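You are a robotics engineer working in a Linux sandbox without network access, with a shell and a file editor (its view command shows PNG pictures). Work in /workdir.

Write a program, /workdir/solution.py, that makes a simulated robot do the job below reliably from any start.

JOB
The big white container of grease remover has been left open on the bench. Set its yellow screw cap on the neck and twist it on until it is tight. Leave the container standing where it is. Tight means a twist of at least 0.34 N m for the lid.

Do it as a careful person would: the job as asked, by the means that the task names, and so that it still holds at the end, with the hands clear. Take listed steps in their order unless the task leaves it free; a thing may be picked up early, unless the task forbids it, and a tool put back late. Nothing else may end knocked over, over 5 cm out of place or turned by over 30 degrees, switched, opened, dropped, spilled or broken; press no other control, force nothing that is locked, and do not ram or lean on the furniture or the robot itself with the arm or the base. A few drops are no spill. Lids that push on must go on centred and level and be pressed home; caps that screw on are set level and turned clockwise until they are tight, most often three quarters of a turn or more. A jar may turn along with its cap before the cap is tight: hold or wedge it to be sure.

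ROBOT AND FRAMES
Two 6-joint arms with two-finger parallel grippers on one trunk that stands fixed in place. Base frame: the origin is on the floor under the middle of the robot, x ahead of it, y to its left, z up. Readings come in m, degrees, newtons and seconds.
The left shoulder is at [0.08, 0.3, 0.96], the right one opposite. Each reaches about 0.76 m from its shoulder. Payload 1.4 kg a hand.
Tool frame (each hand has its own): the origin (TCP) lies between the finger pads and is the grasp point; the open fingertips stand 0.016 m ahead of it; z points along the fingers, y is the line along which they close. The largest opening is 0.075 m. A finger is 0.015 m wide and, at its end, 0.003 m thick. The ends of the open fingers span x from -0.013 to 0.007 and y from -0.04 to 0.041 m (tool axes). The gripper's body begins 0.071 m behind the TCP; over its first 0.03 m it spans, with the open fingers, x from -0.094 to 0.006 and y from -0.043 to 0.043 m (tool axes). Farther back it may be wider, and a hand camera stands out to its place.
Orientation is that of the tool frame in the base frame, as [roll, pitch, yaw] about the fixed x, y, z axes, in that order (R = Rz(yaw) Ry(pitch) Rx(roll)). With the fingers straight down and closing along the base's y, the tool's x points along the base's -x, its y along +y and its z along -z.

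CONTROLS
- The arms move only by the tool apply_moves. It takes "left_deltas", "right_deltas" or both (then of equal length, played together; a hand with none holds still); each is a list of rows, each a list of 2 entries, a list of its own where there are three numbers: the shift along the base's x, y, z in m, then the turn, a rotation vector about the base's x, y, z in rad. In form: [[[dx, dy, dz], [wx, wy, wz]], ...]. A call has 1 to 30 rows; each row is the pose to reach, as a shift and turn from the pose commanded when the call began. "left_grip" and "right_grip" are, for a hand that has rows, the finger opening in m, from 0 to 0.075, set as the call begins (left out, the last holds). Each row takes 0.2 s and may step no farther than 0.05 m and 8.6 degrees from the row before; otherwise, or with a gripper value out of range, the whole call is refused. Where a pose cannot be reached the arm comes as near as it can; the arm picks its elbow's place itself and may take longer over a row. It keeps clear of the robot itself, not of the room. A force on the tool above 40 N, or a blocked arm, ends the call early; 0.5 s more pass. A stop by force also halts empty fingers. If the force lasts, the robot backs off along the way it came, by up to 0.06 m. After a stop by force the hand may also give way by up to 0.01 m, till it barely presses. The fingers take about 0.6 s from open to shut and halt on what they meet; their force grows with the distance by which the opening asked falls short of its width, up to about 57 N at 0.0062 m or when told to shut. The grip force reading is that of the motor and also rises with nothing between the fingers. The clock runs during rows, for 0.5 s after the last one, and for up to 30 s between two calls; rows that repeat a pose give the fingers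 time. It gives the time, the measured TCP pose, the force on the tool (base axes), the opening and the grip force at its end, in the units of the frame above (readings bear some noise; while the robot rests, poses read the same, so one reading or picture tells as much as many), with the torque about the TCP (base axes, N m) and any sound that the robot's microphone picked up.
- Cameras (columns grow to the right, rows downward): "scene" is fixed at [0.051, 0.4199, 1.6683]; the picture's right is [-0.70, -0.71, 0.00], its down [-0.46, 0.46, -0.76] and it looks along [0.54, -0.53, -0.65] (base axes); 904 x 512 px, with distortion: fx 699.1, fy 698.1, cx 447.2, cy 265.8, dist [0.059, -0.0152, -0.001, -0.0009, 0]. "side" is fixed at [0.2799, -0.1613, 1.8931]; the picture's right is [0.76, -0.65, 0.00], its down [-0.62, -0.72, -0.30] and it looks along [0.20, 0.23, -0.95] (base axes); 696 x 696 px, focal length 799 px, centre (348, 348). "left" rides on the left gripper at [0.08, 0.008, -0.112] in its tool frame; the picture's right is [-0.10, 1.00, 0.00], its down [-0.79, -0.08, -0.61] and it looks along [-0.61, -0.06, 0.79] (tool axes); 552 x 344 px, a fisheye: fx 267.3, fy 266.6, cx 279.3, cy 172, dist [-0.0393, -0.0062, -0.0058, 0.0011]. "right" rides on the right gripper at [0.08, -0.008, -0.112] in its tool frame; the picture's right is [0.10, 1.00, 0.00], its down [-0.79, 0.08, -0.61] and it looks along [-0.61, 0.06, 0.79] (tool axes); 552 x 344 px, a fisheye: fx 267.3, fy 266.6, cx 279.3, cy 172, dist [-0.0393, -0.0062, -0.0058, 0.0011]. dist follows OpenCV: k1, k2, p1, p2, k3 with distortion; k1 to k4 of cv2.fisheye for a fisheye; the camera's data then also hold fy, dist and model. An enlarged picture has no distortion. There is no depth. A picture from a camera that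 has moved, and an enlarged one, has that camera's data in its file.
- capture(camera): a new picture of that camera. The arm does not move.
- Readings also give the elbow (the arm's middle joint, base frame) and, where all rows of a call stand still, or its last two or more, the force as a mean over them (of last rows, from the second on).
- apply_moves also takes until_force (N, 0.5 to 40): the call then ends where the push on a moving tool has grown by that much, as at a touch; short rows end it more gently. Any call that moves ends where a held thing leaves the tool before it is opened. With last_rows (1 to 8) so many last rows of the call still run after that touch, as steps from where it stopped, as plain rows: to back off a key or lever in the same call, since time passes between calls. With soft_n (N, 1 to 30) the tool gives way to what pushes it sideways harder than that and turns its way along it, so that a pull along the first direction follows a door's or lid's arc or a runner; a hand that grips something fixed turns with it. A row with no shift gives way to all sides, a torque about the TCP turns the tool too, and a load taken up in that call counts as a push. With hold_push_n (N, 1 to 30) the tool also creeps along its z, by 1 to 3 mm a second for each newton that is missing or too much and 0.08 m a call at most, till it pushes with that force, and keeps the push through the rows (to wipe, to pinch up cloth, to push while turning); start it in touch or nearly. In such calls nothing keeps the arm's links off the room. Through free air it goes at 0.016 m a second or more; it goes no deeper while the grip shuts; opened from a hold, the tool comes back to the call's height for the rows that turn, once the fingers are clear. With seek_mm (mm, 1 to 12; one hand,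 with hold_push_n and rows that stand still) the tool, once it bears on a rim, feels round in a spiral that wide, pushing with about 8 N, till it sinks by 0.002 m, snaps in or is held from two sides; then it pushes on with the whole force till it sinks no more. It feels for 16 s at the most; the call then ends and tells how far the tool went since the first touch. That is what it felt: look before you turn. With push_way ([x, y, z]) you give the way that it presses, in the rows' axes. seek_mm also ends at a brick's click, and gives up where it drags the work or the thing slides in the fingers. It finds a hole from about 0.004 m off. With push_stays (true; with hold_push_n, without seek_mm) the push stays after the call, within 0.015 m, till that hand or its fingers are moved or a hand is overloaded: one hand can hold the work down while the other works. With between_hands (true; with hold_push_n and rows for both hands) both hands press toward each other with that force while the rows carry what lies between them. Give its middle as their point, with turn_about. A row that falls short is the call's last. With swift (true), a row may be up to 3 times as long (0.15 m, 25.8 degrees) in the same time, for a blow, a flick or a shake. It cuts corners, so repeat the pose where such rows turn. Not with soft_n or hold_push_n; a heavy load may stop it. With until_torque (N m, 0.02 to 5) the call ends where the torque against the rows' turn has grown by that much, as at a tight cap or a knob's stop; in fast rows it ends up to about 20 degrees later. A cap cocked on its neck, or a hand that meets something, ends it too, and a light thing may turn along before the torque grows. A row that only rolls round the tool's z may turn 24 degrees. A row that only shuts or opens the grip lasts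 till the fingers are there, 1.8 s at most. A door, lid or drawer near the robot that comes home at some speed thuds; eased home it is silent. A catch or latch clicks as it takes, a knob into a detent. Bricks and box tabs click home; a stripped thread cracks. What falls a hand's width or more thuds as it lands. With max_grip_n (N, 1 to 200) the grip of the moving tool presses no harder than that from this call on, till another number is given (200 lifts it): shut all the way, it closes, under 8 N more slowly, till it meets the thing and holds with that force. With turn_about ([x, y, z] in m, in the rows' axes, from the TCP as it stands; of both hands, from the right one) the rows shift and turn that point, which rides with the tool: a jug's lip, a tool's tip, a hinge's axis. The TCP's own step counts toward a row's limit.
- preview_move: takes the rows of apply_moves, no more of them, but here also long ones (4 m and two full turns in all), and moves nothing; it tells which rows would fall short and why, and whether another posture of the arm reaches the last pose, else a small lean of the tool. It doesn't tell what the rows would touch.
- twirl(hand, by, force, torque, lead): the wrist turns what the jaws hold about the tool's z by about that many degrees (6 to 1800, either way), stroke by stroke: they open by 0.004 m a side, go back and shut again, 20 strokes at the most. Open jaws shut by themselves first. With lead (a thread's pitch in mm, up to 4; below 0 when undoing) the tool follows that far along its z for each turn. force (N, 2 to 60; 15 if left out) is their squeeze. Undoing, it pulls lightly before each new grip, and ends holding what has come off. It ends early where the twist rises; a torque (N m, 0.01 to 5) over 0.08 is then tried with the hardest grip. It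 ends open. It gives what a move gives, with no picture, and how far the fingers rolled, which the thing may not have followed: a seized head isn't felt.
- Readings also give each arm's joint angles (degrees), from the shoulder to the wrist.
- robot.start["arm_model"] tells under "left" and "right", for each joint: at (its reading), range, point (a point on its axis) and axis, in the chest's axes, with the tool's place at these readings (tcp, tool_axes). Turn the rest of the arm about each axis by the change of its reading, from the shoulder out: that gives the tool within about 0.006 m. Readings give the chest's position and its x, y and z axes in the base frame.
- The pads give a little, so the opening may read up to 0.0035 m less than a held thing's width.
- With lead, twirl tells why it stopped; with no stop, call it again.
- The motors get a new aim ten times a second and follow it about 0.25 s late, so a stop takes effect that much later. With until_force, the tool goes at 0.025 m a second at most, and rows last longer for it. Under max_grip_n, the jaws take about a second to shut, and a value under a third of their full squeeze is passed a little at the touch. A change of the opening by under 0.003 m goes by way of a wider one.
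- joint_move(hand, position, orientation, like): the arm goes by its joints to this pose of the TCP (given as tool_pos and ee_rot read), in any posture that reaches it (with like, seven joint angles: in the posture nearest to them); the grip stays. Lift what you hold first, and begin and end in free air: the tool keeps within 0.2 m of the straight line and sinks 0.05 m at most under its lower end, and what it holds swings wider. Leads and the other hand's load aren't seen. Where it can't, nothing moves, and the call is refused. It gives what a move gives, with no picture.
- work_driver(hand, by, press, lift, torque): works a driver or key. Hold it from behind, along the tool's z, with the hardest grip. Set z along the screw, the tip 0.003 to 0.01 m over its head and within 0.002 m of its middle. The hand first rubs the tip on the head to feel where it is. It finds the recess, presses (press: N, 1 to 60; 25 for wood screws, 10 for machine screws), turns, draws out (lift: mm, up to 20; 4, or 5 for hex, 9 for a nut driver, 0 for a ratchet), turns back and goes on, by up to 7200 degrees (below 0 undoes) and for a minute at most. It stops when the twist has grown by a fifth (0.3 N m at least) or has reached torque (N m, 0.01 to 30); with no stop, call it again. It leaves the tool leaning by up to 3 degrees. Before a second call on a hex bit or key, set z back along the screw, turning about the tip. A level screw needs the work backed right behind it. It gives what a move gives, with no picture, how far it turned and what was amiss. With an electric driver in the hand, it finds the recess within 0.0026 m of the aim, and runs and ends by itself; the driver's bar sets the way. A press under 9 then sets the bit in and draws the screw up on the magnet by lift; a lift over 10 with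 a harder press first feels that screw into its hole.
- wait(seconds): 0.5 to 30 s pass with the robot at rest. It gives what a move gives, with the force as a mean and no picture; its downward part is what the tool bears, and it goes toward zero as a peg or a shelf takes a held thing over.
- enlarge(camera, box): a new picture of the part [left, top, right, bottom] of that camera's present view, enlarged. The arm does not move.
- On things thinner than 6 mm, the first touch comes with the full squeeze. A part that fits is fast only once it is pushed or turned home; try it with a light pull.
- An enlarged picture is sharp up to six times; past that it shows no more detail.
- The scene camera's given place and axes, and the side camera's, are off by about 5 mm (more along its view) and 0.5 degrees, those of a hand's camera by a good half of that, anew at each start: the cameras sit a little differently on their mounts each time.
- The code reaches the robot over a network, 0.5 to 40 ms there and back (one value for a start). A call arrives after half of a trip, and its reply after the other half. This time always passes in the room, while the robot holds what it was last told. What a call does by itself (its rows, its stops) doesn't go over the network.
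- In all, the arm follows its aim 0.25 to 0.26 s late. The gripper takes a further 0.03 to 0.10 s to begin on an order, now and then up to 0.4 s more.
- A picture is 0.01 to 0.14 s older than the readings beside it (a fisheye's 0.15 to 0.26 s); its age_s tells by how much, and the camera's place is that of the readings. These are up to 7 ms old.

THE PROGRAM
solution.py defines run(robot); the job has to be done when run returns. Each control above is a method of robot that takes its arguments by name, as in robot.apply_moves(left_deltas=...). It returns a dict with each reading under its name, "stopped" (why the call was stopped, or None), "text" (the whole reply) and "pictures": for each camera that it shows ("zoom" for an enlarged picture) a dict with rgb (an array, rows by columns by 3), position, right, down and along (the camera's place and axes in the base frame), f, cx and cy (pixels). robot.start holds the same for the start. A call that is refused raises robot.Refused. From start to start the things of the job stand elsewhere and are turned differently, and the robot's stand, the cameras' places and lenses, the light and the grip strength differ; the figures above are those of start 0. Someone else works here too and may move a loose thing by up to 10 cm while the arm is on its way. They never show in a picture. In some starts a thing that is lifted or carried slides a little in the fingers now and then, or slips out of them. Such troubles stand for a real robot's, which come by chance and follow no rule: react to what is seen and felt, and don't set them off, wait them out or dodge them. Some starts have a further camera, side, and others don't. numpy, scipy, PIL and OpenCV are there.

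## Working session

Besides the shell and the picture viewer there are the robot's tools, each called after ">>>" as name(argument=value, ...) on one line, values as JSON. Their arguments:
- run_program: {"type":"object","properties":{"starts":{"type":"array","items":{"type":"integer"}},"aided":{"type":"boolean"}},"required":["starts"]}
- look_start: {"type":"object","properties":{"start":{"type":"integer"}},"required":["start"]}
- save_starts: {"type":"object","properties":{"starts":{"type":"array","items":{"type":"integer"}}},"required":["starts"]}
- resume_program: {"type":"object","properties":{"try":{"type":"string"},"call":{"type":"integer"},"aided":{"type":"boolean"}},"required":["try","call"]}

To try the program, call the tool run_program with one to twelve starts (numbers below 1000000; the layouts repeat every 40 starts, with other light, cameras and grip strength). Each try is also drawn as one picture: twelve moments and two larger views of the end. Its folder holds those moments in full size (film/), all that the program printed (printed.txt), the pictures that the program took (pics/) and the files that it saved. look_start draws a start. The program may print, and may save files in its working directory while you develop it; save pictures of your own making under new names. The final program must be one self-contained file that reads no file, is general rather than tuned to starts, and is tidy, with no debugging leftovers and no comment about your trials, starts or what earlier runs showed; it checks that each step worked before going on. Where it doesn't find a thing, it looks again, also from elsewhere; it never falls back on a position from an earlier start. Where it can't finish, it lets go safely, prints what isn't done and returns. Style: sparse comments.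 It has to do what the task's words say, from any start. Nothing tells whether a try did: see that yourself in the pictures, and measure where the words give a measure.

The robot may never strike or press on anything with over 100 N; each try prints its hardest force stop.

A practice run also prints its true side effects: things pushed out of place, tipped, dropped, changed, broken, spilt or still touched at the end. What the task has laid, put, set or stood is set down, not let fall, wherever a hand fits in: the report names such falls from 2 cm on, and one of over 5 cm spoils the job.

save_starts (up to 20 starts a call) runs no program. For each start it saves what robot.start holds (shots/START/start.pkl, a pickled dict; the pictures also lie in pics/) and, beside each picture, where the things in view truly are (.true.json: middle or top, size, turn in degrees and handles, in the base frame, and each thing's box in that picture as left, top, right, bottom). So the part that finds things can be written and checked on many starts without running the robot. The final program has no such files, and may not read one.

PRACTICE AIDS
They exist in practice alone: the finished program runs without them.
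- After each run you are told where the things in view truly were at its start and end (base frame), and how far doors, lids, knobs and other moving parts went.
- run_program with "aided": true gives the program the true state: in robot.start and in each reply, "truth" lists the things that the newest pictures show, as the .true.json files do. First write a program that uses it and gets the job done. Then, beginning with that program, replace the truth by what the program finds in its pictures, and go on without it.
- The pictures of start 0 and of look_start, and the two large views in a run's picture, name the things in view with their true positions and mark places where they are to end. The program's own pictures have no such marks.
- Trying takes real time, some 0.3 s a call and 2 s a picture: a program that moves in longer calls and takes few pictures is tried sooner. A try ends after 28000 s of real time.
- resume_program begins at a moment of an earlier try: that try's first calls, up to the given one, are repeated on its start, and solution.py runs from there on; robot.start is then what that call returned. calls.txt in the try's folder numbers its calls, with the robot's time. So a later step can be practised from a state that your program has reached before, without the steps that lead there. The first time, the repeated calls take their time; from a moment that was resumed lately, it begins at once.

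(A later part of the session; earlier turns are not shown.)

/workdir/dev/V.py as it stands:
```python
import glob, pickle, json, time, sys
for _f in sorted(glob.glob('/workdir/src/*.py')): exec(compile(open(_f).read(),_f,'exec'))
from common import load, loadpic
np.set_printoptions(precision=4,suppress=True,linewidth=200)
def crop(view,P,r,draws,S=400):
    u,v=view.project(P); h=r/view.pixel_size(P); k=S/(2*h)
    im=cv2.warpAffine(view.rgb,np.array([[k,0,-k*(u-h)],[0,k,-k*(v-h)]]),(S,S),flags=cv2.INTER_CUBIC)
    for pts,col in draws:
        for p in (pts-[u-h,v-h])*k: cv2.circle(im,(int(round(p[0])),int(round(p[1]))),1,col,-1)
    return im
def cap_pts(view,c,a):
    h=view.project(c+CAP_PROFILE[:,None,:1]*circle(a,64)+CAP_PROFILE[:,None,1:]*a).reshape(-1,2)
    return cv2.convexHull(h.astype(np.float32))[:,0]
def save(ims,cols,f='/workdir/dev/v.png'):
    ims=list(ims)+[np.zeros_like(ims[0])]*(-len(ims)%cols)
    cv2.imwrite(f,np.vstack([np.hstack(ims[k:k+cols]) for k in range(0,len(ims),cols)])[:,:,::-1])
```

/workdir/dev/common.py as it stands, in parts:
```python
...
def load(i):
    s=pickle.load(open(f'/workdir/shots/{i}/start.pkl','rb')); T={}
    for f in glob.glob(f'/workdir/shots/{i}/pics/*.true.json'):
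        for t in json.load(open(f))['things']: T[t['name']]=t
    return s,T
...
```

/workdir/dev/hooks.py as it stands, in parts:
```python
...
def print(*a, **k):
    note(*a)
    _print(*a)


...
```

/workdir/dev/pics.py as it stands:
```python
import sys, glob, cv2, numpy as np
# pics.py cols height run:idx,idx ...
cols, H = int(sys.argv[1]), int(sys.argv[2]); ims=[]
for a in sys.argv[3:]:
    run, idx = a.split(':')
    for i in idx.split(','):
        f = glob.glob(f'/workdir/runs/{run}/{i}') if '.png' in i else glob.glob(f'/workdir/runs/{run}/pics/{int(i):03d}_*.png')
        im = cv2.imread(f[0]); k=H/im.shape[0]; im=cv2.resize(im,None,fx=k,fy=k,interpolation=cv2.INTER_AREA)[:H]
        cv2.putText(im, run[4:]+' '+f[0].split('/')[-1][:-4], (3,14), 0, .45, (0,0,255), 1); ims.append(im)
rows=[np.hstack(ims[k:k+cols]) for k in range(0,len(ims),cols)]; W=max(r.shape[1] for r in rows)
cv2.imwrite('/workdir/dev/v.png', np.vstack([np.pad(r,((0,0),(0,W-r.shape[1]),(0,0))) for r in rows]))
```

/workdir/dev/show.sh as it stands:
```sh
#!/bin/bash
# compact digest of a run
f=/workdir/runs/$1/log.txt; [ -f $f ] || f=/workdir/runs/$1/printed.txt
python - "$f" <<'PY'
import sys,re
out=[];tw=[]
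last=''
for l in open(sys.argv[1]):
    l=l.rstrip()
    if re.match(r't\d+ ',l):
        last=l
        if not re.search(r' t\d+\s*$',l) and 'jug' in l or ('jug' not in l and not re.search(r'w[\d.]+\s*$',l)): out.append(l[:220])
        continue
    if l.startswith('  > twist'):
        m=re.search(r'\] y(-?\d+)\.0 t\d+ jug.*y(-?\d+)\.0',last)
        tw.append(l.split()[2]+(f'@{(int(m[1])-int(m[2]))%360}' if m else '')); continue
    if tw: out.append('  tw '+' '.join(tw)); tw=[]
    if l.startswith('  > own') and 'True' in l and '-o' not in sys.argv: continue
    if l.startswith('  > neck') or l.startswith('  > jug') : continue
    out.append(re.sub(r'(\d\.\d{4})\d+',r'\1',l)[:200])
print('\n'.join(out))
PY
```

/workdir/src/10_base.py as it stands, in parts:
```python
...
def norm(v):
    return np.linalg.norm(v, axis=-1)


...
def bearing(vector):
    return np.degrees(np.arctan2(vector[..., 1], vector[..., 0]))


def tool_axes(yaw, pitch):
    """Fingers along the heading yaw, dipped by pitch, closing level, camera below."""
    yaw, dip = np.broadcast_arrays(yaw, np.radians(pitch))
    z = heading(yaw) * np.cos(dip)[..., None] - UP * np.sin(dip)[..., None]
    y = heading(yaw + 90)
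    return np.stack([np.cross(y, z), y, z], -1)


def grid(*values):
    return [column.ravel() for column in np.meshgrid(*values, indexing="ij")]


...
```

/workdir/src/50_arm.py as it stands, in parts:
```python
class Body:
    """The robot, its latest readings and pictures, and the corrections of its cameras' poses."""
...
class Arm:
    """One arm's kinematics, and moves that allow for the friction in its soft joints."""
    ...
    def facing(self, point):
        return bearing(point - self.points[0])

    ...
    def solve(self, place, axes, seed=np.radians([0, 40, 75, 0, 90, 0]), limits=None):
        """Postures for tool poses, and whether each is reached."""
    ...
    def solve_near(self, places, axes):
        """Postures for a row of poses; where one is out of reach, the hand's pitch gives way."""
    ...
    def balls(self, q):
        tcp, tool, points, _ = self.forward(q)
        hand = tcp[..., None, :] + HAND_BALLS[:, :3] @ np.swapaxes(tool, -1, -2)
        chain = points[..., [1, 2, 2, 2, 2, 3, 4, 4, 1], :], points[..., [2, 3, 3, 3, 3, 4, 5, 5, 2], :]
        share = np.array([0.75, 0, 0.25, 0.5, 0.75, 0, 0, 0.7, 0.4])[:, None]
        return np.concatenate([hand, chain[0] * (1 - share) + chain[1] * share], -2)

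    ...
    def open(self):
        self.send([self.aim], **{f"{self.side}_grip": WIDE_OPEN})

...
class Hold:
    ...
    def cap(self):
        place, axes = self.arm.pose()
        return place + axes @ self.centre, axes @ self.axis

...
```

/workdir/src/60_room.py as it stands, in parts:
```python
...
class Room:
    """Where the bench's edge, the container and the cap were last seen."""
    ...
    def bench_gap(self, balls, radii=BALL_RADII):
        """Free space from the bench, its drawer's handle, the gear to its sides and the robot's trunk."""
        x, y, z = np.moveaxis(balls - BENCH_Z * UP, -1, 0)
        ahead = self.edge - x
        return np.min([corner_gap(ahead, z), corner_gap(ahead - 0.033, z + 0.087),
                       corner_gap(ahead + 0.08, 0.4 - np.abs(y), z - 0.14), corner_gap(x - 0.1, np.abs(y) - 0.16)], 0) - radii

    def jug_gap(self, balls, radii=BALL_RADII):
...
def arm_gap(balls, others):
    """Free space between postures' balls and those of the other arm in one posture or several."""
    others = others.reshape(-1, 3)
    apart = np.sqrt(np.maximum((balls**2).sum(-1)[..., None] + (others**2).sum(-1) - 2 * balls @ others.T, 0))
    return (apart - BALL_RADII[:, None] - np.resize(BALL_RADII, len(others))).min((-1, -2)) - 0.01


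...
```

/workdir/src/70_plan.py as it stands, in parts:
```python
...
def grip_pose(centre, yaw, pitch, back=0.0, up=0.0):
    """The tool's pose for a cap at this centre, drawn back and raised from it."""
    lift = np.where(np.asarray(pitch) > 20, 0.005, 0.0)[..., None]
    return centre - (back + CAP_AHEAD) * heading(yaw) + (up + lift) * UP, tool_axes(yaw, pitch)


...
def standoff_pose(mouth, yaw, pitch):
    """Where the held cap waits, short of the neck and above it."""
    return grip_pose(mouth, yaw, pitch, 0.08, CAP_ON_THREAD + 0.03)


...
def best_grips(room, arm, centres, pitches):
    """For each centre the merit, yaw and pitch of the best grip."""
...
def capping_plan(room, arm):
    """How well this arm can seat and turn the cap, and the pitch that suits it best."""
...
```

>>> run_program(starts=[80,81,84,87,89,99,104,108,111,116,119,85], aided=true)

```text
start 80: the program ran to its end; ended at 282 s after 235 calls; force stops 0; side effects: none; picture: runs/035_start80/film.png
truly, at the start (base frame, m): grease remover container middle [0.601, 0.112, 0.941], turned 92.0 degrees; lid middle [0.58, -0.046, 0.811], turned -90.0 degrees; tool drawer middle [0.653, -0.18, 0.687], slid to 0.0 (shut 0.0, open 0.36); inspection pad middle [0.812, -0.2, 0.804], turned -87.0 degrees
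truly, at the end (base frame, m): grease remover container middle [0.603, 0.115, 0.941], turned 82.0 degrees; tool drawer middle [0.653, -0.18, 0.687], slid to 0.0 (shut 0.0, open 0.36); lid middle [0.603, 0.115, 1.076], turned -30.0 degrees; inspection pad middle [0.812, -0.2, 0.804], turned -87.0 degrees
truly, parts that move: tool drawer slides from 0 (shut) to 360 (open) mm: 0 at the start, 0 to 0 on the way, 0 at the end; height gauge lever turns from 0 (shut) to 60 (open) degrees: -0 at the start, -0 to -0 on the way, -0 at the end; gauge platen slides from 0 (shut) to 55 (open) mm: -0 at the start, -0 to -0 on the way, -0 at the end; height gauge zero button slides from 0 (shut) to 4 (open) mm: -0 at the start, -0 to -0 on the way, -0 at the end
Done: the cap is on the container and tight.

start 81: the program ran to its end; ended at 293 s after 243 calls; force stops 0; side effects: none; picture: runs/035_start81/film.png
truly, at the start (base frame, m): grease remover container middle [0.672, 0.284, 0.941], turned 116.0 degrees; lid middle [0.63, 0.13, 0.811], turned -90.0 degrees; tool drawer middle [0.703, -0.08, 0.687], slid to 0.0 (shut 0.0, open 0.36)
truly, at the end (base frame, m): grease remover container middle [0.674, 0.286, 0.941], turned 109.0 degrees; lid middle [0.674, 0.286, 1.076], turned -32.0 degrees; tool drawer middle [0.703, -0.08, 0.687], slid to 0.0 (shut 0.0, open 0.36)
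truly, parts that move: tool drawer slides from 0 (shut) to 360 (open) mm: 0 at the start, 0 to 0 on the way, 0 at the end; height gauge lever turns from 0 (shut) to 60 (open) degrees: -0 at the start, -0 to -0 on the way, -0 at the end; gauge platen slides from 0 (shut) to 55 (open) mm: -0 at the start, -0 to -0 on the way, -0 at the end; air valve turns from 0 (shut) to 90 (open) degrees: 0 at the start, 0 to 0 on the way, 0 at the end
Done: the cap is on the container and tight.

start 84: the program ran to its end; ended at 338 s after 268 calls; force stops 0; side effects: none; picture: runs/035_start84/film.png
truly, at the start (base frame, m): grease remover container middle [0.744, 0.12, 0.941], turned 173.0 degrees; lid middle [0.667, -0.09, 0.811], turned -90.0 degrees; tool drawer middle [0.703, -0.13, 0.687], slid to 0.0 (shut 0.0, open 0.36)
truly, at the end (base frame, m): grease remover container middle [0.749, 0.127, 0.941], turned 157.0 degrees; tool drawer middle [0.703, -0.13, 0.687], slid to 0.0 (shut 0.0, open 0.36); lid middle [0.749, 0.127, 1.076], turned 3.0 degrees
truly, parts that move: tool drawer slides from 0 (shut) to 360 (open) mm: 0 at the start, 0 to 0 on the way, 0 at the end; height gauge lever turns from 0 (shut) to 60 (open) degrees: -0 at the start, -0 to -0 on the way, -0 at the end; gauge platen slides from 0 (shut) to 55 (open) mm: -0 at the start, -0 to -0 on the way, -0 at the end; air valve turns from 0 (shut) to 90 (open) degrees: 0 at the start, 0 to 0 on the way, 0 at the end; mastering button slides from 0 (shut) to 4 (open) mm: -0 at the start, -0 to -0 on the way, -0 at the end; height gauge zero button slides from 0 (shut) to 4 (open) mm: -0 at the start, -0 to -0 on the way, -0 at the end; reset button slides from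 0 (shut) to 4 (open) mm: -0 at the start, -0 to -0 on the way, -0 at the end; belt speed dial turns from 0 (shut) to 120 (open) degrees: 60 at the start, 60 to 60 on the way, 60 at the end
Done: the cap is on the container and tight.

start 87: the program ran to its end; ended at 298 s after 183 calls; force stops 0; side effects: none; picture: runs/035_start87/film.png
truly, at the start (base frame, m): grease remover container middle [0.641, -0.022, 0.941], turned 16.0 degrees; lid middle [0.58, -0.18, 0.811], turned -90.0 degrees; tool drawer middle [0.653, -0.18, 0.687], slid to 0.0 (shut 0.0, open 0.36); inspection pad middle [0.812, -0.2, 0.804], turned -87.0 degrees
truly, at the end (base frame, m): grease remover container middle [0.639, -0.023, 0.941], turned 16.0 degrees; lid middle [0.542, 0.109, 0.811], turned -75.0 degrees; tool drawer middle [0.653, -0.18, 0.687], slid to 0.0 (shut 0.0, open 0.36); inspection pad middle [0.812, -0.2, 0.804], turned -87.0 degrees
truly, parts that move: tool drawer slides from 0 (shut) to 360 (open) mm: 0 at the start, 0 to 0 on the way, 0 at the end; height gauge lever turns from 0 (shut) to 60 (open) degrees: -0 at the start, -0 to -0 on the way, -0 at the end; air valve turns from 0 (shut) to 90 (open) degrees: 0 at the start, 0 to 0 on the way, 0 at the end; gauge platen slides from 0 (shut) to 55 (open) mm: -0 at the start, -0 to -0 on the way, -0 at the end; mastering button slides from 0 (shut) to 4 (open) mm: -0 at the start, -0 to -0 on the way, -0 at the end; gauge start button slides from 0 (shut) to 4 (open) mm: -0 at the start, -0 to -0 on the way, -0 at the end; height gauge zero button slides from 0 (shut) to 4 (open) mm: -0 at the start, -0 to -0 on the way, -0 at the end
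Setback: the cap in the hand is not clearly seen.
Setback: the right arm finds no way to carry the cap.
Setback: the right arm finds no way to carry the cap.
Setback: the right arm finds no way to carry the cap.
Setback: the right arm finds no way to carry the cap.
Setback: the right arm finds no way to carry the cap.
Setback: the right arm finds no way to carry the cap.
Not done: the cap is not screwed on.

start 89: the program ran to its end; ended at 273 s after 233 calls; force stops 0; side effects: none; picture: runs/035_start89/film.png
truly, at the start (base frame, m): grease remover container middle [0.63, -0.05, 0.941], turned -132.0 degrees; lid middle [0.63, -0.243, 0.811], turned -90.0 degrees; tool drawer middle [0.703, -0.13, 0.687], slid to 0.0 (shut 0.0, open 0.36)
truly, at the end (base frame, m): grease remover container middle [0.63, -0.049, 0.941], turned -135.0 degrees; lid middle [0.63, -0.049, 1.076], turned 20.0 degrees; tool drawer middle [0.703, -0.13, 0.687], slid to 0.0 (shut 0.0, open 0.36)
truly, parts that move: tool drawer slides from 0 (shut) to 360 (open) mm: 0 at the start, 0 to 0 on the way, 0 at the end; air valve turns from 0 (shut) to 90 (open) degrees: 0 at the start, 0 to 0 on the way, 0 at the end; height gauge lever turns from 0 (shut) to 60 (open) degrees: -0 at the start, -0 to -0 on the way, -0 at the end; gauge platen slides from 0 (shut) to 55 (open) mm: -0 at the start, -0 to -0 on the way, -0 at the end; belt speed dial turns from 0 (shut) to 120 (open) degrees: 60 at the start, 60 to 60 on the way, 60 at the end; reset button slides from 0 (shut) to 4 (open) mm: -0 at the start, -0 to -0 on the way, -0 at the end
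Done: the cap is on the container and tight.

start 99: the program ran to its end; ended at 323 s after 264 calls; force stops 0; side effects: none; picture: runs/035_start99/film.png
truly, at the start (base frame, m): grease remover container middle [0.69, 0.028, 0.941], turned -167.0 degrees; lid middle [0.68, -0.213, 0.811], turned -90.0 degrees
truly, at the end (base frame, m): grease remover container middle [0.691, 0.029, 0.941], turned -174.0 degrees; lid middle [0.691, 0.029, 1.076], turned 35.0 degrees
truly, parts that move: tool drawer slides from 0 (shut) to 360 (open) mm: 0 at the start, 0 to 0 on the way, 0 at the end; air valve turns from 0 (shut) to 90 (open) degrees: 0 at the start, 0 to 0 on the way, 0 at the end; height gauge lever turns from 0 (shut) to 60 (open) degrees: -0 at the start, -0 to -0 on the way, -0 at the end; belt speed dial turns from 0 (shut) to 120 (open) degrees: 60 at the start, 60 to 60 on the way, 60 at the end; reset button slides from 0 (shut) to 4 (open) mm: -0 at the start, -0 to -0 on the way, -0 at the end; gauge platen slides from 0 (shut) to 55 (open) mm: -0 at the start, -0 to -0 on the way, -0 at the end
Done: the cap is on the container and tight.

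start 104: the program ran to its end; ended at 316 s after 258 calls; force stops 0; side effects: none; picture: runs/035_start104/film.png
truly, at the start (base frame, m): grease remover container middle [0.586, 0.138, 0.941], turned -163.0 degrees; lid middle [0.58, 0.011, 0.811], turned -90.0 degrees; tool drawer middle [0.653, -0.08, 0.687], slid to 0.0 (shut 0.0, open 0.36)
truly, at the end (base frame, m): grease remover container middle [0.586, 0.14, 0.941], turned -175.0 degrees; lid middle [0.586, 0.14, 1.076], turned -51.0 degrees; tool drawer middle [0.653, -0.08, 0.687], slid to 0.0 (shut 0.0, open 0.36); air valve middle [0.842, -0.4, 0.86], turned to 0.0 degrees (shut 0.0, open 90.0); inspection pad middle [0.812, -0.1, 0.804], turned -87.0 degrees
truly, parts that move: tool drawer slides from 0 (shut) to 360 (open) mm: 0 at the start, 0 to 0 on the way, 0 at the end; height gauge lever turns from 0 (shut) to 60 (open) degrees: -0 at the start, -0 to -0 on the way, -0 at the end; gauge platen slides from 0 (shut) to 55 (open) mm: -0 at the start, -0 to -0 on the way, -0 at the end; air valve turns from 0 (shut) to 90 (open) degrees: 0 at the start, 0 to 0 on the way, 0 at the end; height gauge zero button slides from 0 (shut) to 4 (open) mm: -0 at the start, -0 to -0 on the way, -0 at the end
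Done: the cap is on the container and tight.

start 108: the program ran to its end; ended at 319 s after 269 calls; force stops 0; side effects: none; picture: runs/035_start108/film.png
truly, at the start (base frame, m): grease remover container middle [0.743, 0.077, 0.941], turned -175.0 degrees; lid middle [0.68, -0.075, 0.811], turned -90.0 degrees; tool drawer middle [0.753, -0.18, 0.687], slid to 0.0 (shut 0.0, open 0.36)
truly, at the end (base frame, m): grease remover container middle [0.741, 0.077, 0.941], turned 171.0 degrees; tool drawer middle [0.753, -0.18, 0.687], slid to 0.0 (shut 0.0, open 0.36)
truly, parts that move: tool drawer slides from 0 (shut) to 360 (open) mm: 0 at the start, 0 to 0 on the way, 0 at the end; height gauge lever turns from 0 (shut) to 60 (open) degrees: -0 at the start, -0 to -0 on the way, -0 at the end; gauge platen slides from 0 (shut) to 55 (open) mm: -0 at the start, -0 to -0 on the way, -0 at the end; height gauge zero button slides from 0 (shut) to 4 (open) mm: -0 at the start, -0 to -0 on the way, -0 at the end; air valve turns from 0 (shut) to 90 (open) degrees: 0 at the start, 0 to 0 on the way, 0 at the end
Done: the cap is on the container and tight.

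start 111: the program ran to its end; ended at 268 s after 222 calls; force stops 0; side effects: none; picture: runs/035_start111/film.png
truly, at the start (base frame, m): grease remover container middle [0.671, 0.123, 0.941], turned -167.0 degrees; lid middle [0.535, -0.09, 0.811], turned -90.0 degrees; tool drawer middle [0.653, -0.13, 0.687], slid to 0.0 (shut 0.0, open 0.36); inspection pad middle [0.812, -0.15, 0.804], turned -87.0 degrees
truly, at the end (base frame, m): grease remover container middle [0.675, 0.127, 0.941], turned -173.0 degrees; lid middle [0.675, 0.127, 1.076], turned 14.0 degrees; tool drawer middle [0.653, -0.13, 0.687], slid to 0.0 (shut 0.0, open 0.36); inspection pad middle [0.812, -0.15, 0.804], turned -87.0 degrees
truly, parts that move: tool drawer slides from 0 (shut) to 360 (open) mm: 0 at the start, 0 to 0 on the way, 0 at the end; height gauge lever turns from 0 (shut) to 60 (open) degrees: -0 at the start, -0 to -0 on the way, -0 at the end; gauge platen slides from 0 (shut) to 55 (open) mm: -0 at the start, -0 to -0 on the way, -0 at the end; height gauge zero button slides from 0 (shut) to 4 (open) mm: -0 at the start, -0 to -0 on the way, -0 at the end; air valve turns from 0 (shut) to 90 (open) degrees: 0 at the start, 0 to 0 on the way, 0 at the end
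Done: the cap is on the container and tight.

start 116: the program ran to its end; ended at 323 s after 268 calls; force stops 0; side effects: none; picture: runs/035_start116/film.png
truly, at the start (base frame, m): grease remover container middle [0.688, 0.312, 0.941], turned -39.0 degrees; lid middle [0.63, 0.08, 0.811], turned -90.0 degrees; tool drawer middle [0.703, -0.13, 0.687], slid to 0.0 (shut 0.0, open 0.36)
truly, at the end (base frame, m): grease remover container middle [0.689, 0.318, 0.941], turned -54.0 degrees; lid middle [0.689, 0.318, 1.076], turned 12.0 degrees; tool drawer middle [0.703, -0.13, 0.687], slid to 0.0 (shut 0.0, open 0.36)
truly, parts that move: tool drawer slides from 0 (shut) to 360 (open) mm: 0 at the start, 0 to 0 on the way, 0 at the end; height gauge lever turns from 0 (shut) to 60 (open) degrees: -0 at the start, -0 to -0 on the way, -0 at the end; gauge platen slides from 0 (shut) to 55 (open) mm: -0 at the start, -0 to -0 on the way, -0 at the end
Done: the cap is on the container and tight.

start 119: the program ran to its end; ended at 305 s after 251 calls; force stops 0; side effects: none; picture: runs/035_start119/film.png
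truly, at the start (base frame, m): grease remover container middle [0.613, 0.09, 0.941], turned 101.0 degrees; lid middle [0.646, -0.14, 0.811], turned -90.0 degrees; tool drawer middle [0.653, -0.18, 0.687], slid to 0.0 (shut 0.0, open 0.36); inspection pad middle [0.812, -0.2, 0.804], turned -87.0 degrees
truly, at the end (base frame, m): grease remover container middle [0.613, 0.089, 0.941], turned 98.0 degrees; tool drawer middle [0.653, -0.18, 0.687], slid to 0.0 (shut 0.0, open 0.36); lid middle [0.613, 0.089, 1.076], turned 23.0 degrees; inspection pad middle [0.812, -0.2, 0.804], turned -87.0 degrees
truly, parts that move: tool drawer slides from 0 (shut) to 360 (open) mm: 0 at the start, 0 to 0 on the way, 0 at the end; height gauge lever turns from 0 (shut) to 60 (open) degrees: -0 at the start, -0 to -0 on the way, -0 at the end; gauge platen slides from 0 (shut) to 55 (open) mm: -0 at the start, -0 to -0 on the way, -0 at the end; air valve turns from 0 (shut) to 90 (open) degrees: 0 at the start, 0 to 0 on the way, 0 at the end; gauge start button slides from 0 (shut) to 4 (open) mm: -0 at the start, -0 to -0 on the way, -0 at the end; mastering button slides from 0 (shut) to 4 (open) mm: -0 at the start, -0 to -0 on the way, -0 at the end; height gauge zero button slides from 0 (shut) to 4 (open) mm: -0 at the start, -0 to -0 on the way, -0 at the end; reset button slides from 0 (shut) to 4 (open) mm: -0 at the start, -0 to -0 on the way, -0 at the end
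Done: the cap is on the container and tight.

start 85: the program ran to its end; ended at 601 s after 439 calls; force stops 0; side effects: none; picture: runs/035_start85/film.png
truly, at the start (base frame, m): grease remover container middle [0.754, 0.102, 0.941], turned 78.0 degrees; lid middle [0.63, 0.033, 0.811], turned -90.0 degrees; tool drawer middle [0.703, -0.13, 0.687], slid to 0.0 (shut 0.0, open 0.36)
truly, at the end (base frame, m): grease remover container middle [0.754, 0.102, 0.941], turned 78.0 degrees; lid middle [0.581, 0.021, 0.811], turned -78.0 degrees; tool drawer middle [0.703, -0.13, 0.687], slid to 0.0 (shut 0.0, open 0.36)
truly, parts that move: tool drawer slides from 0 (shut) to 360 (open) mm: 0 at the start, 0 to 0 on the way, 0 at the end; height gauge lever turns from 0 (shut) to 60 (open) degrees: -0 at the start, -0 to -0 on the way, -0 at the end; gauge platen slides from 0 (shut) to 55 (open) mm: -0 at the start, -0 to -0 on the way, -0 at the end; height gauge zero button slides from 0 (shut) to 4 (open) mm: -0 at the start, -0 to -0 on the way, -0 at the end
Setback: the cap in the hand is not clearly seen.
Setback: the cap in the hand is not clearly seen.
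Setback: the cap in the hand is not clearly seen.
Setback: the cap in the hand is not clearly seen.
Setback: the cap in the hand is not clearly seen.
Setback: the cap in the hand is not clearly seen.
Setback: the cap in the hand is not clearly seen.
Not done: the cap is not screwed on.
```

```bash
cd /workdir && for s in 85 87; do bash dev/show.sh 035_start$s | head -34; echo; done; python dev/ramp.py 035 | cut -c1-70; python dev/pics.py 3 300 035_start85:held_01.png,held_02.png,held_03.png 035_start87:held_01.png,held_02.png,held_03.png
```

```text
  > survey 0.5320 [0.7581 0.105  1.071 ] 78 False [0.6345 0.0382 0.811 ] ['scene']
  > plan left 2 None
  > stage right 37 14.4828 [0.583 0.06  0.811] 34.5382
  > calibrate right [4.2 5.7 4.5] [ 0.3  0.2 -0.3 -1.  -0.  -1.2] [-0.1 -0.2  0.   0.  -0.2]
  > calibrate right [-0.3  3.5 -0.9] [ 0.5  0.4 -0.3 -1.5 -0.2 -1.4] [-0.  -0.1  0.   0.  -0. ]
  > survey 0.5320 [0.7581 0.1049 1.071 ] 78 False [0.585  0.0597 0.811 ] ['scene']
  > plan left 2 -0.5801
  > calibrate left [ 13.9  19.2 -21.6] [-2.8  2.6 -2.2  2.6 -1.7 -1. ] [-2.2  0.2  0.1 -1.5  0.2]
  > calibrate left [ 3.1 -8.7  2.9] [-2.8  2.7 -3.7  4.3 -3.5 -1.5] [-0.6  0.3 -0.  -0.7  0.1]
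  > checkpoint standoff call 67
  > held True [0.5  0.35] [-80.3  -4.9  51.3] tilt [2.5 1.6] 3.0 err 2.52 surprise [ -2.4 -28.5   3.8] 4.6 lid rel[-71 10 39] y-85.0 t1 jug[0.754 0.102] y78.0 t0
Setback: the cap in the hand is not clearly seen.
  > survey 0.5320 [0.7581 0.105  1.071 ] 78 False [0.5865 0.023  0.811 ] ['scene']
  > plan left 2 -3.7332
  > calibrate left [ 14.5  19.7 -20.9] [-2.8  2.4 -2.1  2.7 -1.6 -1.1] [-2.1  0.3  0.1 -1.5  0.2]
  > calibrate left [ 2.7 -9.1  1.3] [-2.7  2.7 -3.5  4.  -3.4 -1.6] [-0.6  0.3 -0.  -0.6  0.2]
  > checkpoint standoff call 129
  > held True [0.55 0.57] [-76.2   4.6  46.6] tilt [1.1 1.8] 2.1 err 1.7 surprise [  3.6 -20.6  -4.4] 3.7 lid rel[-74 9 43] y-85.0 t1 jug[0.754 0.102] y78.0 t0
Setback: the cap in the hand is not clearly seen.
  > survey 0.5320 [0.7581 0.105  1.071 ] 78 False [0.5855 0.0326 0.811 ] ['scene']
  > plan left 2 -2.9470
  > calibrate left [ 15.   20.2 -21.9] [-2.9  2.6 -2.2  2.6 -1.6 -1. ] [-2.2  0.3  0.1 -1.5  0.2]
  > calibrate left [ 3.6 -8.8  2.3] [-2.9  2.8 -3.7  4.  -3.4 -1.6] [-0.7  0.3 -0.  -0.7  0.2]
  > checkpoint standoff call 186
  > held True [0.58 0.6 ] [-77.5   0.8  45.4] tilt [1.3 1. ] 1.6 err 1.61 surprise [  2.  -22.2  -4.4] 3.9 lid rel[-75 5 42] y-86.0 t1 jug[0.754 0.102] y78.0 t0
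Setback: the cap in the hand is not clearly seen.
  > survey 0.5320 [0.7581 0.105  1.071 ] 78 False [0.5842 0.0271 0.811 ] ['scene']
  > plan left 2 -3.4881
  > calibrate left [ 14.8  19.7 -20.9] [-2.8  2.4 -2.1  2.7 -1.5 -1. ] [-2.1  0.3  0.1 -1.4  0.2]
  > calibrate left [ 3.  -8.8  1.6] [-2.8  2.7 -3.6  4.1 -3.4 -1.6] [-0.6  0.3 -0.  -0.7  0.2]
  > checkpoint standoff call 248
  > held True [0.59 0.57] [-76.5   0.3  48.2] tilt [1.4 1.8] 2.3 err 1.67 surprise [  2.  -22.8  -3.7] 4.1 lid rel[-73 6 44] y-85.0 t1 jug[0.754 0.102] y78.0 t0
Setback: the cap in the hand is not clearly seen.
  > survey 0.5320 [0.7581 0.105  1.071 ] 78 False [0.5866 0.0192 0.811 ] ['scene']

  > survey 0.4920 [ 0.6477 -0.0142  1.071 ] 18 False [ 0.5912 -0.1698  0.811 ] ['scene']
  > plan right 8 None
  > stage right 47 37.7760 [ 0.543 -0.18   0.811] 13.9524
  > calibrate right [  6.3   7.9 -15.5] [ 1.3  2.8 -1.6 -0.1  2.   2.6] [-1.9 -0.8  0.  -2.  -0.9]
  > calibrate right [8.9 1.  4.2] [ 1.8  3.5 -4.1  1.8  4.   4.1] [-1.5 -0.5 -0.1 -1.6 -0.7]
  > survey 0.4920 [ 0.6477 -0.0142  1.071 ] 18 False [ 0.548  -0.1789  0.811 ] ['scene']
  > plan right 8 -18.0684
  > calibrate right [  3.7  -9.1 -15.2] [ 0.   5.1 -5.4  3.6  1.7  1.4] [-1.5  0.2  0.1 -1.1  0. ]
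  > calibrate right [3.4 5.1 6.4] [ 0.1  4.5 -6.5  5.1  0.7  0.3] [-0.1 -0.1 -0.1 -0.6  0. ]
  > regrip [-0.0027  0.0009 -0.0125]
  > checkpoint standoff call 74
  > held True [0.67 0.49] [-72.1 -33.7  45.2] tilt [0.1 0.8] 0.8 err 0.76 surprise [-1.1  1.9 -7.4] 0.5 lid rel[-71 -35 45] y-72.0 t1 jug[0.641 -0.022] y16.0 t0
  > held True [0.66 0.7 ] [ 2.4  2.2 44.3] tilt [-0.1 -0.3] 0.3 err 0.84 surprise [3.  2.3 5.2] 0.4 lid rel[3 3 44] y-72.0 t0 jug[0.641 -0.022] y16.0 t0
  > held True [0.55 0.71] [-1.5  1.1 29.5] tilt [ 0.3 -0.2] 0.4 err 0.95 surprise [-0.8  0.6 -1.1] 0.0 lid rel[-1 1 29] y-72.0 t0 jug[0.641 -0.022] y16.0 t0
  > held True [0.6 0.7] [-1.2  1.5 32.8] tilt [ 0.  -0.5] 0.5 err 0.95 surprise [-0.7  1.1  1.2] 0.5 lid rel[0 1 32] y-72.0 t0 jug[0.641 -0.022] y16.0 t0
  > held True [0.6 0.7] [-1.1  1.4 33.7] tilt [-0.1 -0.4] 0.4 err 0.94 surprise [-0.4  0.7  1.1] 0.2 lid rel[0 0 32] y-72.0 t0 jug[0.641 -0.022] y16.0 t0
  > held True [0.59 0.69] [-0.5  1.  30.7] tilt [-0.  -0.1] 0.1 err 0.94 surprise [ 0.2 -0.4 -0.2] 0.2 lid rel[1 0 29] y-72.0 t0 jug[0.641 -0.022] y16.0 t0
  > held True [0.6  0.68] [-0.9  0.4 10.9] tilt [0.2 0.3] 0.4 err 0.99 surprise [-0.8 -0.4  0.2] 0.4 lid rel[0 0 10] y-72.0 t0 jug[0.641 -0.022] y16.0 t0
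  > held True [0.64 0.68] [-1.2  0.8  8.7] tilt [ 0.  -0.2] 0.2 err 1.01 surprise [-0.7 -0.3  1.1] 0.1 lid rel[0 0 7] y-71.0 t0 jug[0.641 -0.022] y16.0 t0
Setback: the cap in the hand is not clearly seen.
  > survey 0.4920 [ 0.646 -0.015  1.071] 18 False [0.5519 0.1167 0.811 ] ['scene']
  > plan right 8 16.2699
Setback: the right arm finds no way to carry the cap.
  > survey 0.4920 [ 0.646 -0.015  1.071] 18 False [0.5516 0.1165 0.811 ] ['scene']
  > plan right 8 16.2738
Setback: the right arm finds no way to carry the cap.
  > survey 0.4920 [ 0.646 -0.015  1.071] 18 False [0.5512 0.1164 0.811 ] ['scene']
  > plan right 8 16.2840
Setback: the right arm finds no way to carry the cap.
  > survey 0.4920 [ 0.6459 -0.015   1.071 ] 18 False [0.551  0.1162 0.811 ] ['scene']
  > plan right 8 16.2812
Setback: the right arm finds no way to carry the cap.
  > survey 0.4920 [ 0.646 -0.015  1.071] 18 False [0.5508 0.116  0.811 ] ['scene']
  > plan right 8 16.2849

035_start104 total 262 jug turn -12.0 shift [0. 2.] tilt 0 | 241:0.04 
035_start108 total 262 jug turn -14.0 shift [-2.  0.] tilt 0 | 240:0.0
035_start111 total 259 jug turn -6.0 shift [4. 4.] tilt 0 | 238:0.05 2
035_start116 total 262 jug turn -15.0 shift [1. 6.] tilt 0 | 241:0.04 
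035_start119 total 260 jug turn -3.0 shift [ 0. -1.] tilt 0 | 237:0.04
035_start80 total 261 jug turn -10.0 shift [2. 3.] tilt 0 | 238:-0.01 
035_start81 total 261 jug turn -6.0 shift [3. 2.] tilt 0 | 242:0.08 24
035_start84 total 262 jug turn -16.0 shift [5. 7.] tilt 0 | 243:0.11 2
035_start89 total 262 jug turn -3.0 shift [0. 1.] tilt 0 | 238:0.00 24
035_start99 total 262 jug turn -7.0 shift [1. 1.] tilt 0 | 237:0.05 24
224 8 225.1 0.042 0.03
228 7 229.6 0.044 0.037
232 6 233.3 0.043 0.012
236 7 237.1 0.027 0.027
240 7 241.9 0.08 0.029
244 8 245.8 0.139 0.027
248 9 249.9 0.241 0.067
252 15 253.3 0.343 0.069
256 15 257.5 0.397 0.085
260 9 260.7 0.468 0.088
```

View /workdir/dev/v.png

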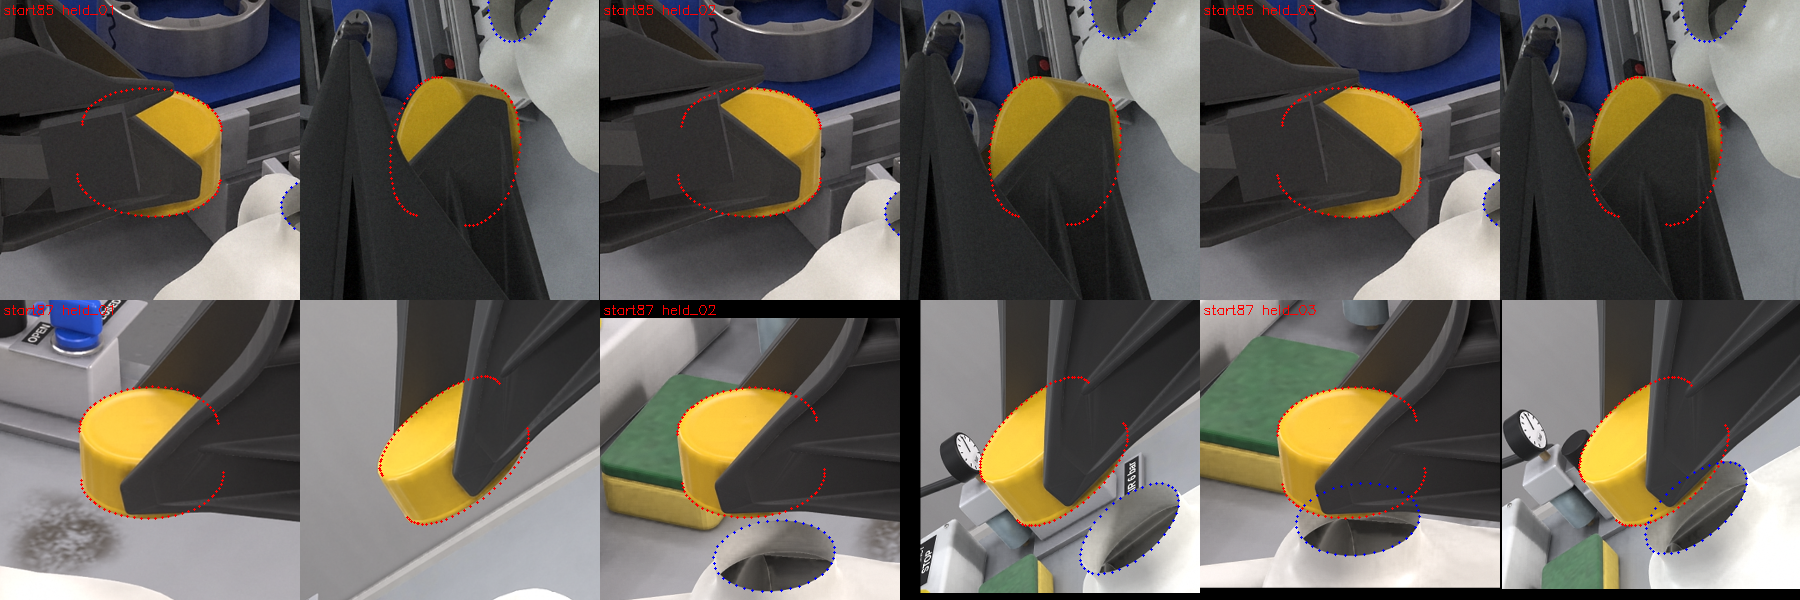

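```bash
cd /workdir && cat > dev/t26.py <<'E'
from V import *
log=lambda *a:None
class R: pass
Body.dev=lambda *a:None
s,T=load(7); r=R(); r.start=s; b=Body(r); A={k:Arm(b,k) for k in ('left','right')}
room=Room(); room.edge=.492; room.mouth=np.array([0.646,-.015,1.071]); room.yaw=18; room.cap=np.array([0.5516,0.1165,0.811])
a=A['right']; o=A['left']; others=o.balls(o.rest)
st=grip_pose(room.cap,16.27,8,up=.11); go=standoff_pose(room.mouth,a.facing(room.mouth),8)
for p in (st,go):
    q,ok=a.solve(*p); B=a.balls(q); print(ok,np.degrees(q).round(0),room.jug_gap(B),room.bench_gap(B).min(),arm_gap(B,others))
for up in np.arange(.11,.35,.03):
    q,ok=a.solve(*grip_pose(room.cap,16.27,8,up=up)); B=a.balls(q); print(round(up,2),ok,np.degrees(q).round(0),room.jug_gap(B),room.bench_gap(B).min(),arm_gap(B,others))
print([capping_plan(room,x) for x in A.values()], best_grips(room,o,room.cap[None],[8]), best_grips(room,a,room.cap[None],[8]))
E
python dev/t26.py; python - <<'E'
import json,numpy as np
for r in ('035_start85','035_start87'):
    print(json.load(open(f'/workdir/runs/{r}/pics/000_scene.json'))['position'])
E
```

```text
True [ 48.  48.  89. -37. 121.   5.] 0.045414603035444076 0.026944240127727087 0.09777765434398165
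True [26. 14. 93. -9. 90. -0.] 0.053669027987555705 0.06423395051449822 0.273048713971918
0.11 True [ 48.  48.  89. -37. 121.   5.] 0.045414603035444076 0.026944240127727087 0.09777765434398165
0.14 True [ 48.  44.  88. -33. 121.   5.] 0.04492376028023275 0.02504627884979431 0.09422417660100983
0.17 True [ 48.  41.  85. -27. 121.   5.] 0.04719518412181828 0.02243622011963428 0.09692910147011051
0.2 True [ 48.  39.  82. -22. 121.   5.] 0.04882224289146783 0.020805764395258566 0.09685387516683475
0.23 True [ 48.  37.  78. -16. 121.   5.] 0.05829293451643006 0.01994337919837752 0.09611158360146127
0.26 True [ 48.  36.  73. -10. 121.   5.] 0.06841656021718101 0.01958281243742238 0.09840964363375751
0.29 True [ 48.  36.  66.  -3. 121.   5.] 0.0888156703502653 0.019516421822761212 0.1043880352678217
0.32 True [ 48.  37.  58.   4. 121.   5.] 0.09316224773672024 0.019736041483112338 0.10659519232949055
[(np.float64(84.0884592472213), np.int64(5)), (np.float64(87.43129626605165), np.int64(8))] (array([0.1073]), array([-12.473]), array([8])) (array([0.1052]), array([16.2781]), array([8]))
[0.1439, -0.8513, 1.8595]
[0.2253, 0.6066, 1.605]
```

```bash
cd /workdir && cat >> dev/t26.py <<'E'
arm=a; (a, a_axes), (b, b_axes) = st, go
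x, y, z = grid(np.arange(room.edge + 0.05, 0.78, 0.035), np.arange(-0.35, 0.36, 0.035), [max(a[2], b[2])])
vias = np.vstack([(a + b) / 2, np.column_stack([x, y, z])])
cost = norm(vias - a) + norm(vias - b) + (vias[:, 2] > 1.0) * np.maximum(room.edge + 0.13 - vias[:, 0], 0)
swivels = [bearing(axes[:, 1]) - 90 - arm.facing(place) for place, axes in (st, go)]
pitches=[8,8]
for k,via in enumerate(vias[np.argsort(cost)][:80]):
    places = np.vstack([np.linspace(u, v, int(norm(v - u) / 0.022) + 2)[1:] for u, v in ((a, via), (via, b))])
    share = np.linspace(0, 1, len(places) + 1)[1:]
    axes = tool_axes(arm.facing(places) + np.interp(share, [0, 1], swivels), np.interp(share, [0, 1], pitches))
    path, reached = arm.solve_near(places, axes); balls = arm.balls(path)
    if room.jug_gap(balls).min()>0: print(k,via,reached,room.jug_gap(balls).min().round(3),room.bench_gap(balls).min().round(3),arm_gap(balls, others).min().round(3))
E
python dev/t26.py | tail -n +12
```

```text
5 [0.612 0.035 1.124] True 0.005 0.029 0.104
10 [0.577 0.035 1.124] True 0.012 0.028 0.103
11 [0.647 0.035 1.124] True 0.0 0.03 0.104
12 [0.612 0.07  1.124] True 0.021 0.029 0.101
15 [0.542 0.    1.124] True 0.004 0.027 0.106
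16 [0.647 0.07  1.124] True 0.017 0.03 0.101
17 [0.577 0.07  1.124] True 0.026 0.028 0.101
19 [0.612 0.105 1.124] True 0.033 0.029 0.098
21 [0.542 0.035 1.124] True 0.017 0.026 0.103
26 [0.647 0.105 1.124] True 0.03 0.029 0.098
27 [0.577 0.105 1.124] True 0.033 0.027 0.097
30 [0.542 0.07  1.124] True 0.03 0.025 0.1
32 [0.612 0.14  1.124] True 0.033 0.029 0.094
33 [0.647 0.14  1.124] False 0.027 0.029 0.095
37 [0.542 0.105 1.124] True 0.033 0.024 0.097
38 [0.577 0.14  1.124] True 0.033 0.027 0.09
46 [0.612 0.175 1.124] True 0.033 0.028 0.076
47 [0.682 0.14  1.124] False 0.01 0.029 0.096
49 [0.647 0.175 1.124] False 0.033 0.028 0.084
50 [0.542 0.14  1.124] True 0.033 0.022 0.082
52 [0.577 0.175 1.124] True 0.033 0.026 0.068
62 [0.612 0.21  1.124] False 0.033 0.024 0.057
65 [0.647 0.21  1.124] False 0.033 0.026 0.067
66 [0.542 0.175 1.124] True 0.033 0.021 0.057
70 [0.577 0.21  1.124] True 0.033 0.022 0.047
74 [0.682 0.21  1.124] False 0.017 -0.001 0.074
77 [0.612 0.245 1.124] False 0.033 0.02 0.035
```

>>> save_starts(starts=[87,85])

```text
shots/87: start.pkl, pics/000_scene.true.json, pics/000_right.true.json, pics/000_left.true.json, pics/000_side.true.json
shots/85: start.pkl, pics/000_scene.true.json, pics/000_right.true.json, pics/000_left.true.json, pics/000_side.true.json
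```

```bash
cd /workdir && awk '/Setback/{f++} f==1' runs/035_start87/log.txt | cut -c1-170 | head -40
```

```text
Setback: the cap in the hand is not clearly seen.
t124 l n29 [0.3955 0.3007 0.8861] [ 0.  90.4 -0.6] F[ 4 -1  0] Mz0.06 w0.0 lid rel[0 0 7] y-71.0 t0 jug[0.641 -0.022] y16.0 t0  
t125 l n1 [0.394  0.3013 0.8866] [-0.2 90.7 -0.4] F[5 0 0] Mz0.05 w74.9 lid rel[0 0 7] y-71.0 t0 jug[0.641 -0.022] y16.0 t0  
t126 r n3 [ 0.6284 -0.0257  1.0957] [26.9  4.4 -0.8] F[-3  0 -2] Mz0.01 w46.4 lid rel[0 0 7] y-71.0 t0 jug[0.641 -0.022] y16.0 t0  
t129 r n11 [ 0.5535 -0.0615  1.1319] [26.9  4.5 -0.7] F[5 2 2] Mz-0.03 w46.0 lid rel[-72 -34 44] y-75.0 t1 jug[0.639 -0.023] y16.0 t0  
  > own right True 0.99 [ 0.5747 -0.053   1.1242] d [ 5.3 -1.   0. ] tilt [-0.7  0.7]
  > jug scene 0.48 [ 0.6475 -0.015   1.071 ] 18 False
  > neck scene [ 0.6474 -0.0173  1.0691] [-0.0012 -0.0009  1.    ] 0.85
t138 r n21 [0.5253 0.1075 0.9393] [25.7  5.8  0.7] F[0 0 2] Mz0.06 w46.0 lid [0.54 0.107 0.923] y-76.0 t1 jug[0.639 -0.023] y16.0 t0  
  > own right True 0.94 [0.542  0.1206 0.9206] d [ 5.6 -0.9  0.1] tilt [ 0.1 -0.4]
t142 r n14 [0.528  0.1094 0.8337] [25.6  5.7  0.6] F[-3 -3  3] Mz0.02 w46.0 lid [0.542 0.109 0.817] y-76.0 t1 jug[0.639 -0.023] y16.0 t0  
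t143 r n2 [0.5282 0.1098 0.8353] [25.6  5.4  0.8] F[2 3 0] Mz0.02 w46.0 lid [0.543 0.109 0.818] y-76.0 t1 jug[0.639 -0.023] y16.0 t0  
t144 r n1 [0.5281 0.1097 0.8349] [25.6  5.5  0.8] F[ 0  1 -1] Mz-0.04 w74.9 lid [0.542 0.109 0.811] y-75.0 t0 jug[0.639 -0.023] y16.0 t0  
t147 r n9 [0.4543 0.0717 0.868 ] [25.7  5.6  0.9] F[ 2  1 -3] Mz0.03 w74.9 lid [0.542 0.109 0.811] y-75.0 t0 jug[0.639 -0.023] y16.0 t0  
t153 r n30 [ 0.3935 -0.2972  0.8818] [ 0.7 85.2  0.7] F[ 0  2 -1] Mz-0.02 w74.9 lid [0.542 0.109 0.811] y-75.0 t0 jug[0.639 -0.023] y16.0 t0  
t154 r n1 [ 0.3919 -0.2995  0.883 ] [ 0.3 86.2  1. ] F[0 1 1] Mz-0.01 w74.9 lid [0.542 0.109 0.811] y-75.0 t0 jug[0.639 -0.023] y16.0 t0  
  > jug scene 0.49 [ 0.6475 -0.015   1.071 ] 18 False
  > neck scene [ 0.6461 -0.0152  1.0708] [-0.0012 -0.001   1.    ] 0.9
t160 l n13 [0.3634 0.1268 0.9432] [-30.1  79.   -0.4] F[-1  0 -1] Mz0.07 w74.9 lid [0.542 0.109 0.811] y-75.0 t0 jug[0.639 -0.023] y16.0 t0  
t164 r n13 [ 0.3597 -0.4751  0.9408] [-30.1  79.8   0.2] F[-1  2 -3] Mz0.02 w74.9 lid [0.542 0.109 0.811] y-75.0 t0 jug[0.639 -0.023] y16.0 t0  
  > jug scene 0.53 [ 0.6475 -0.015   1.071 ] 18 False
  > neck scene [ 0.6456 -0.0145  1.0715] [-0.0011 -0.0009  1.    ] 0.81
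  > survey 0.49200000000000016 [ 0.646 -0.015  1.071] 18 False [0.5519 0.1167 0.811 ] ['scene']
  > plan right 8 16.26999150395453
```

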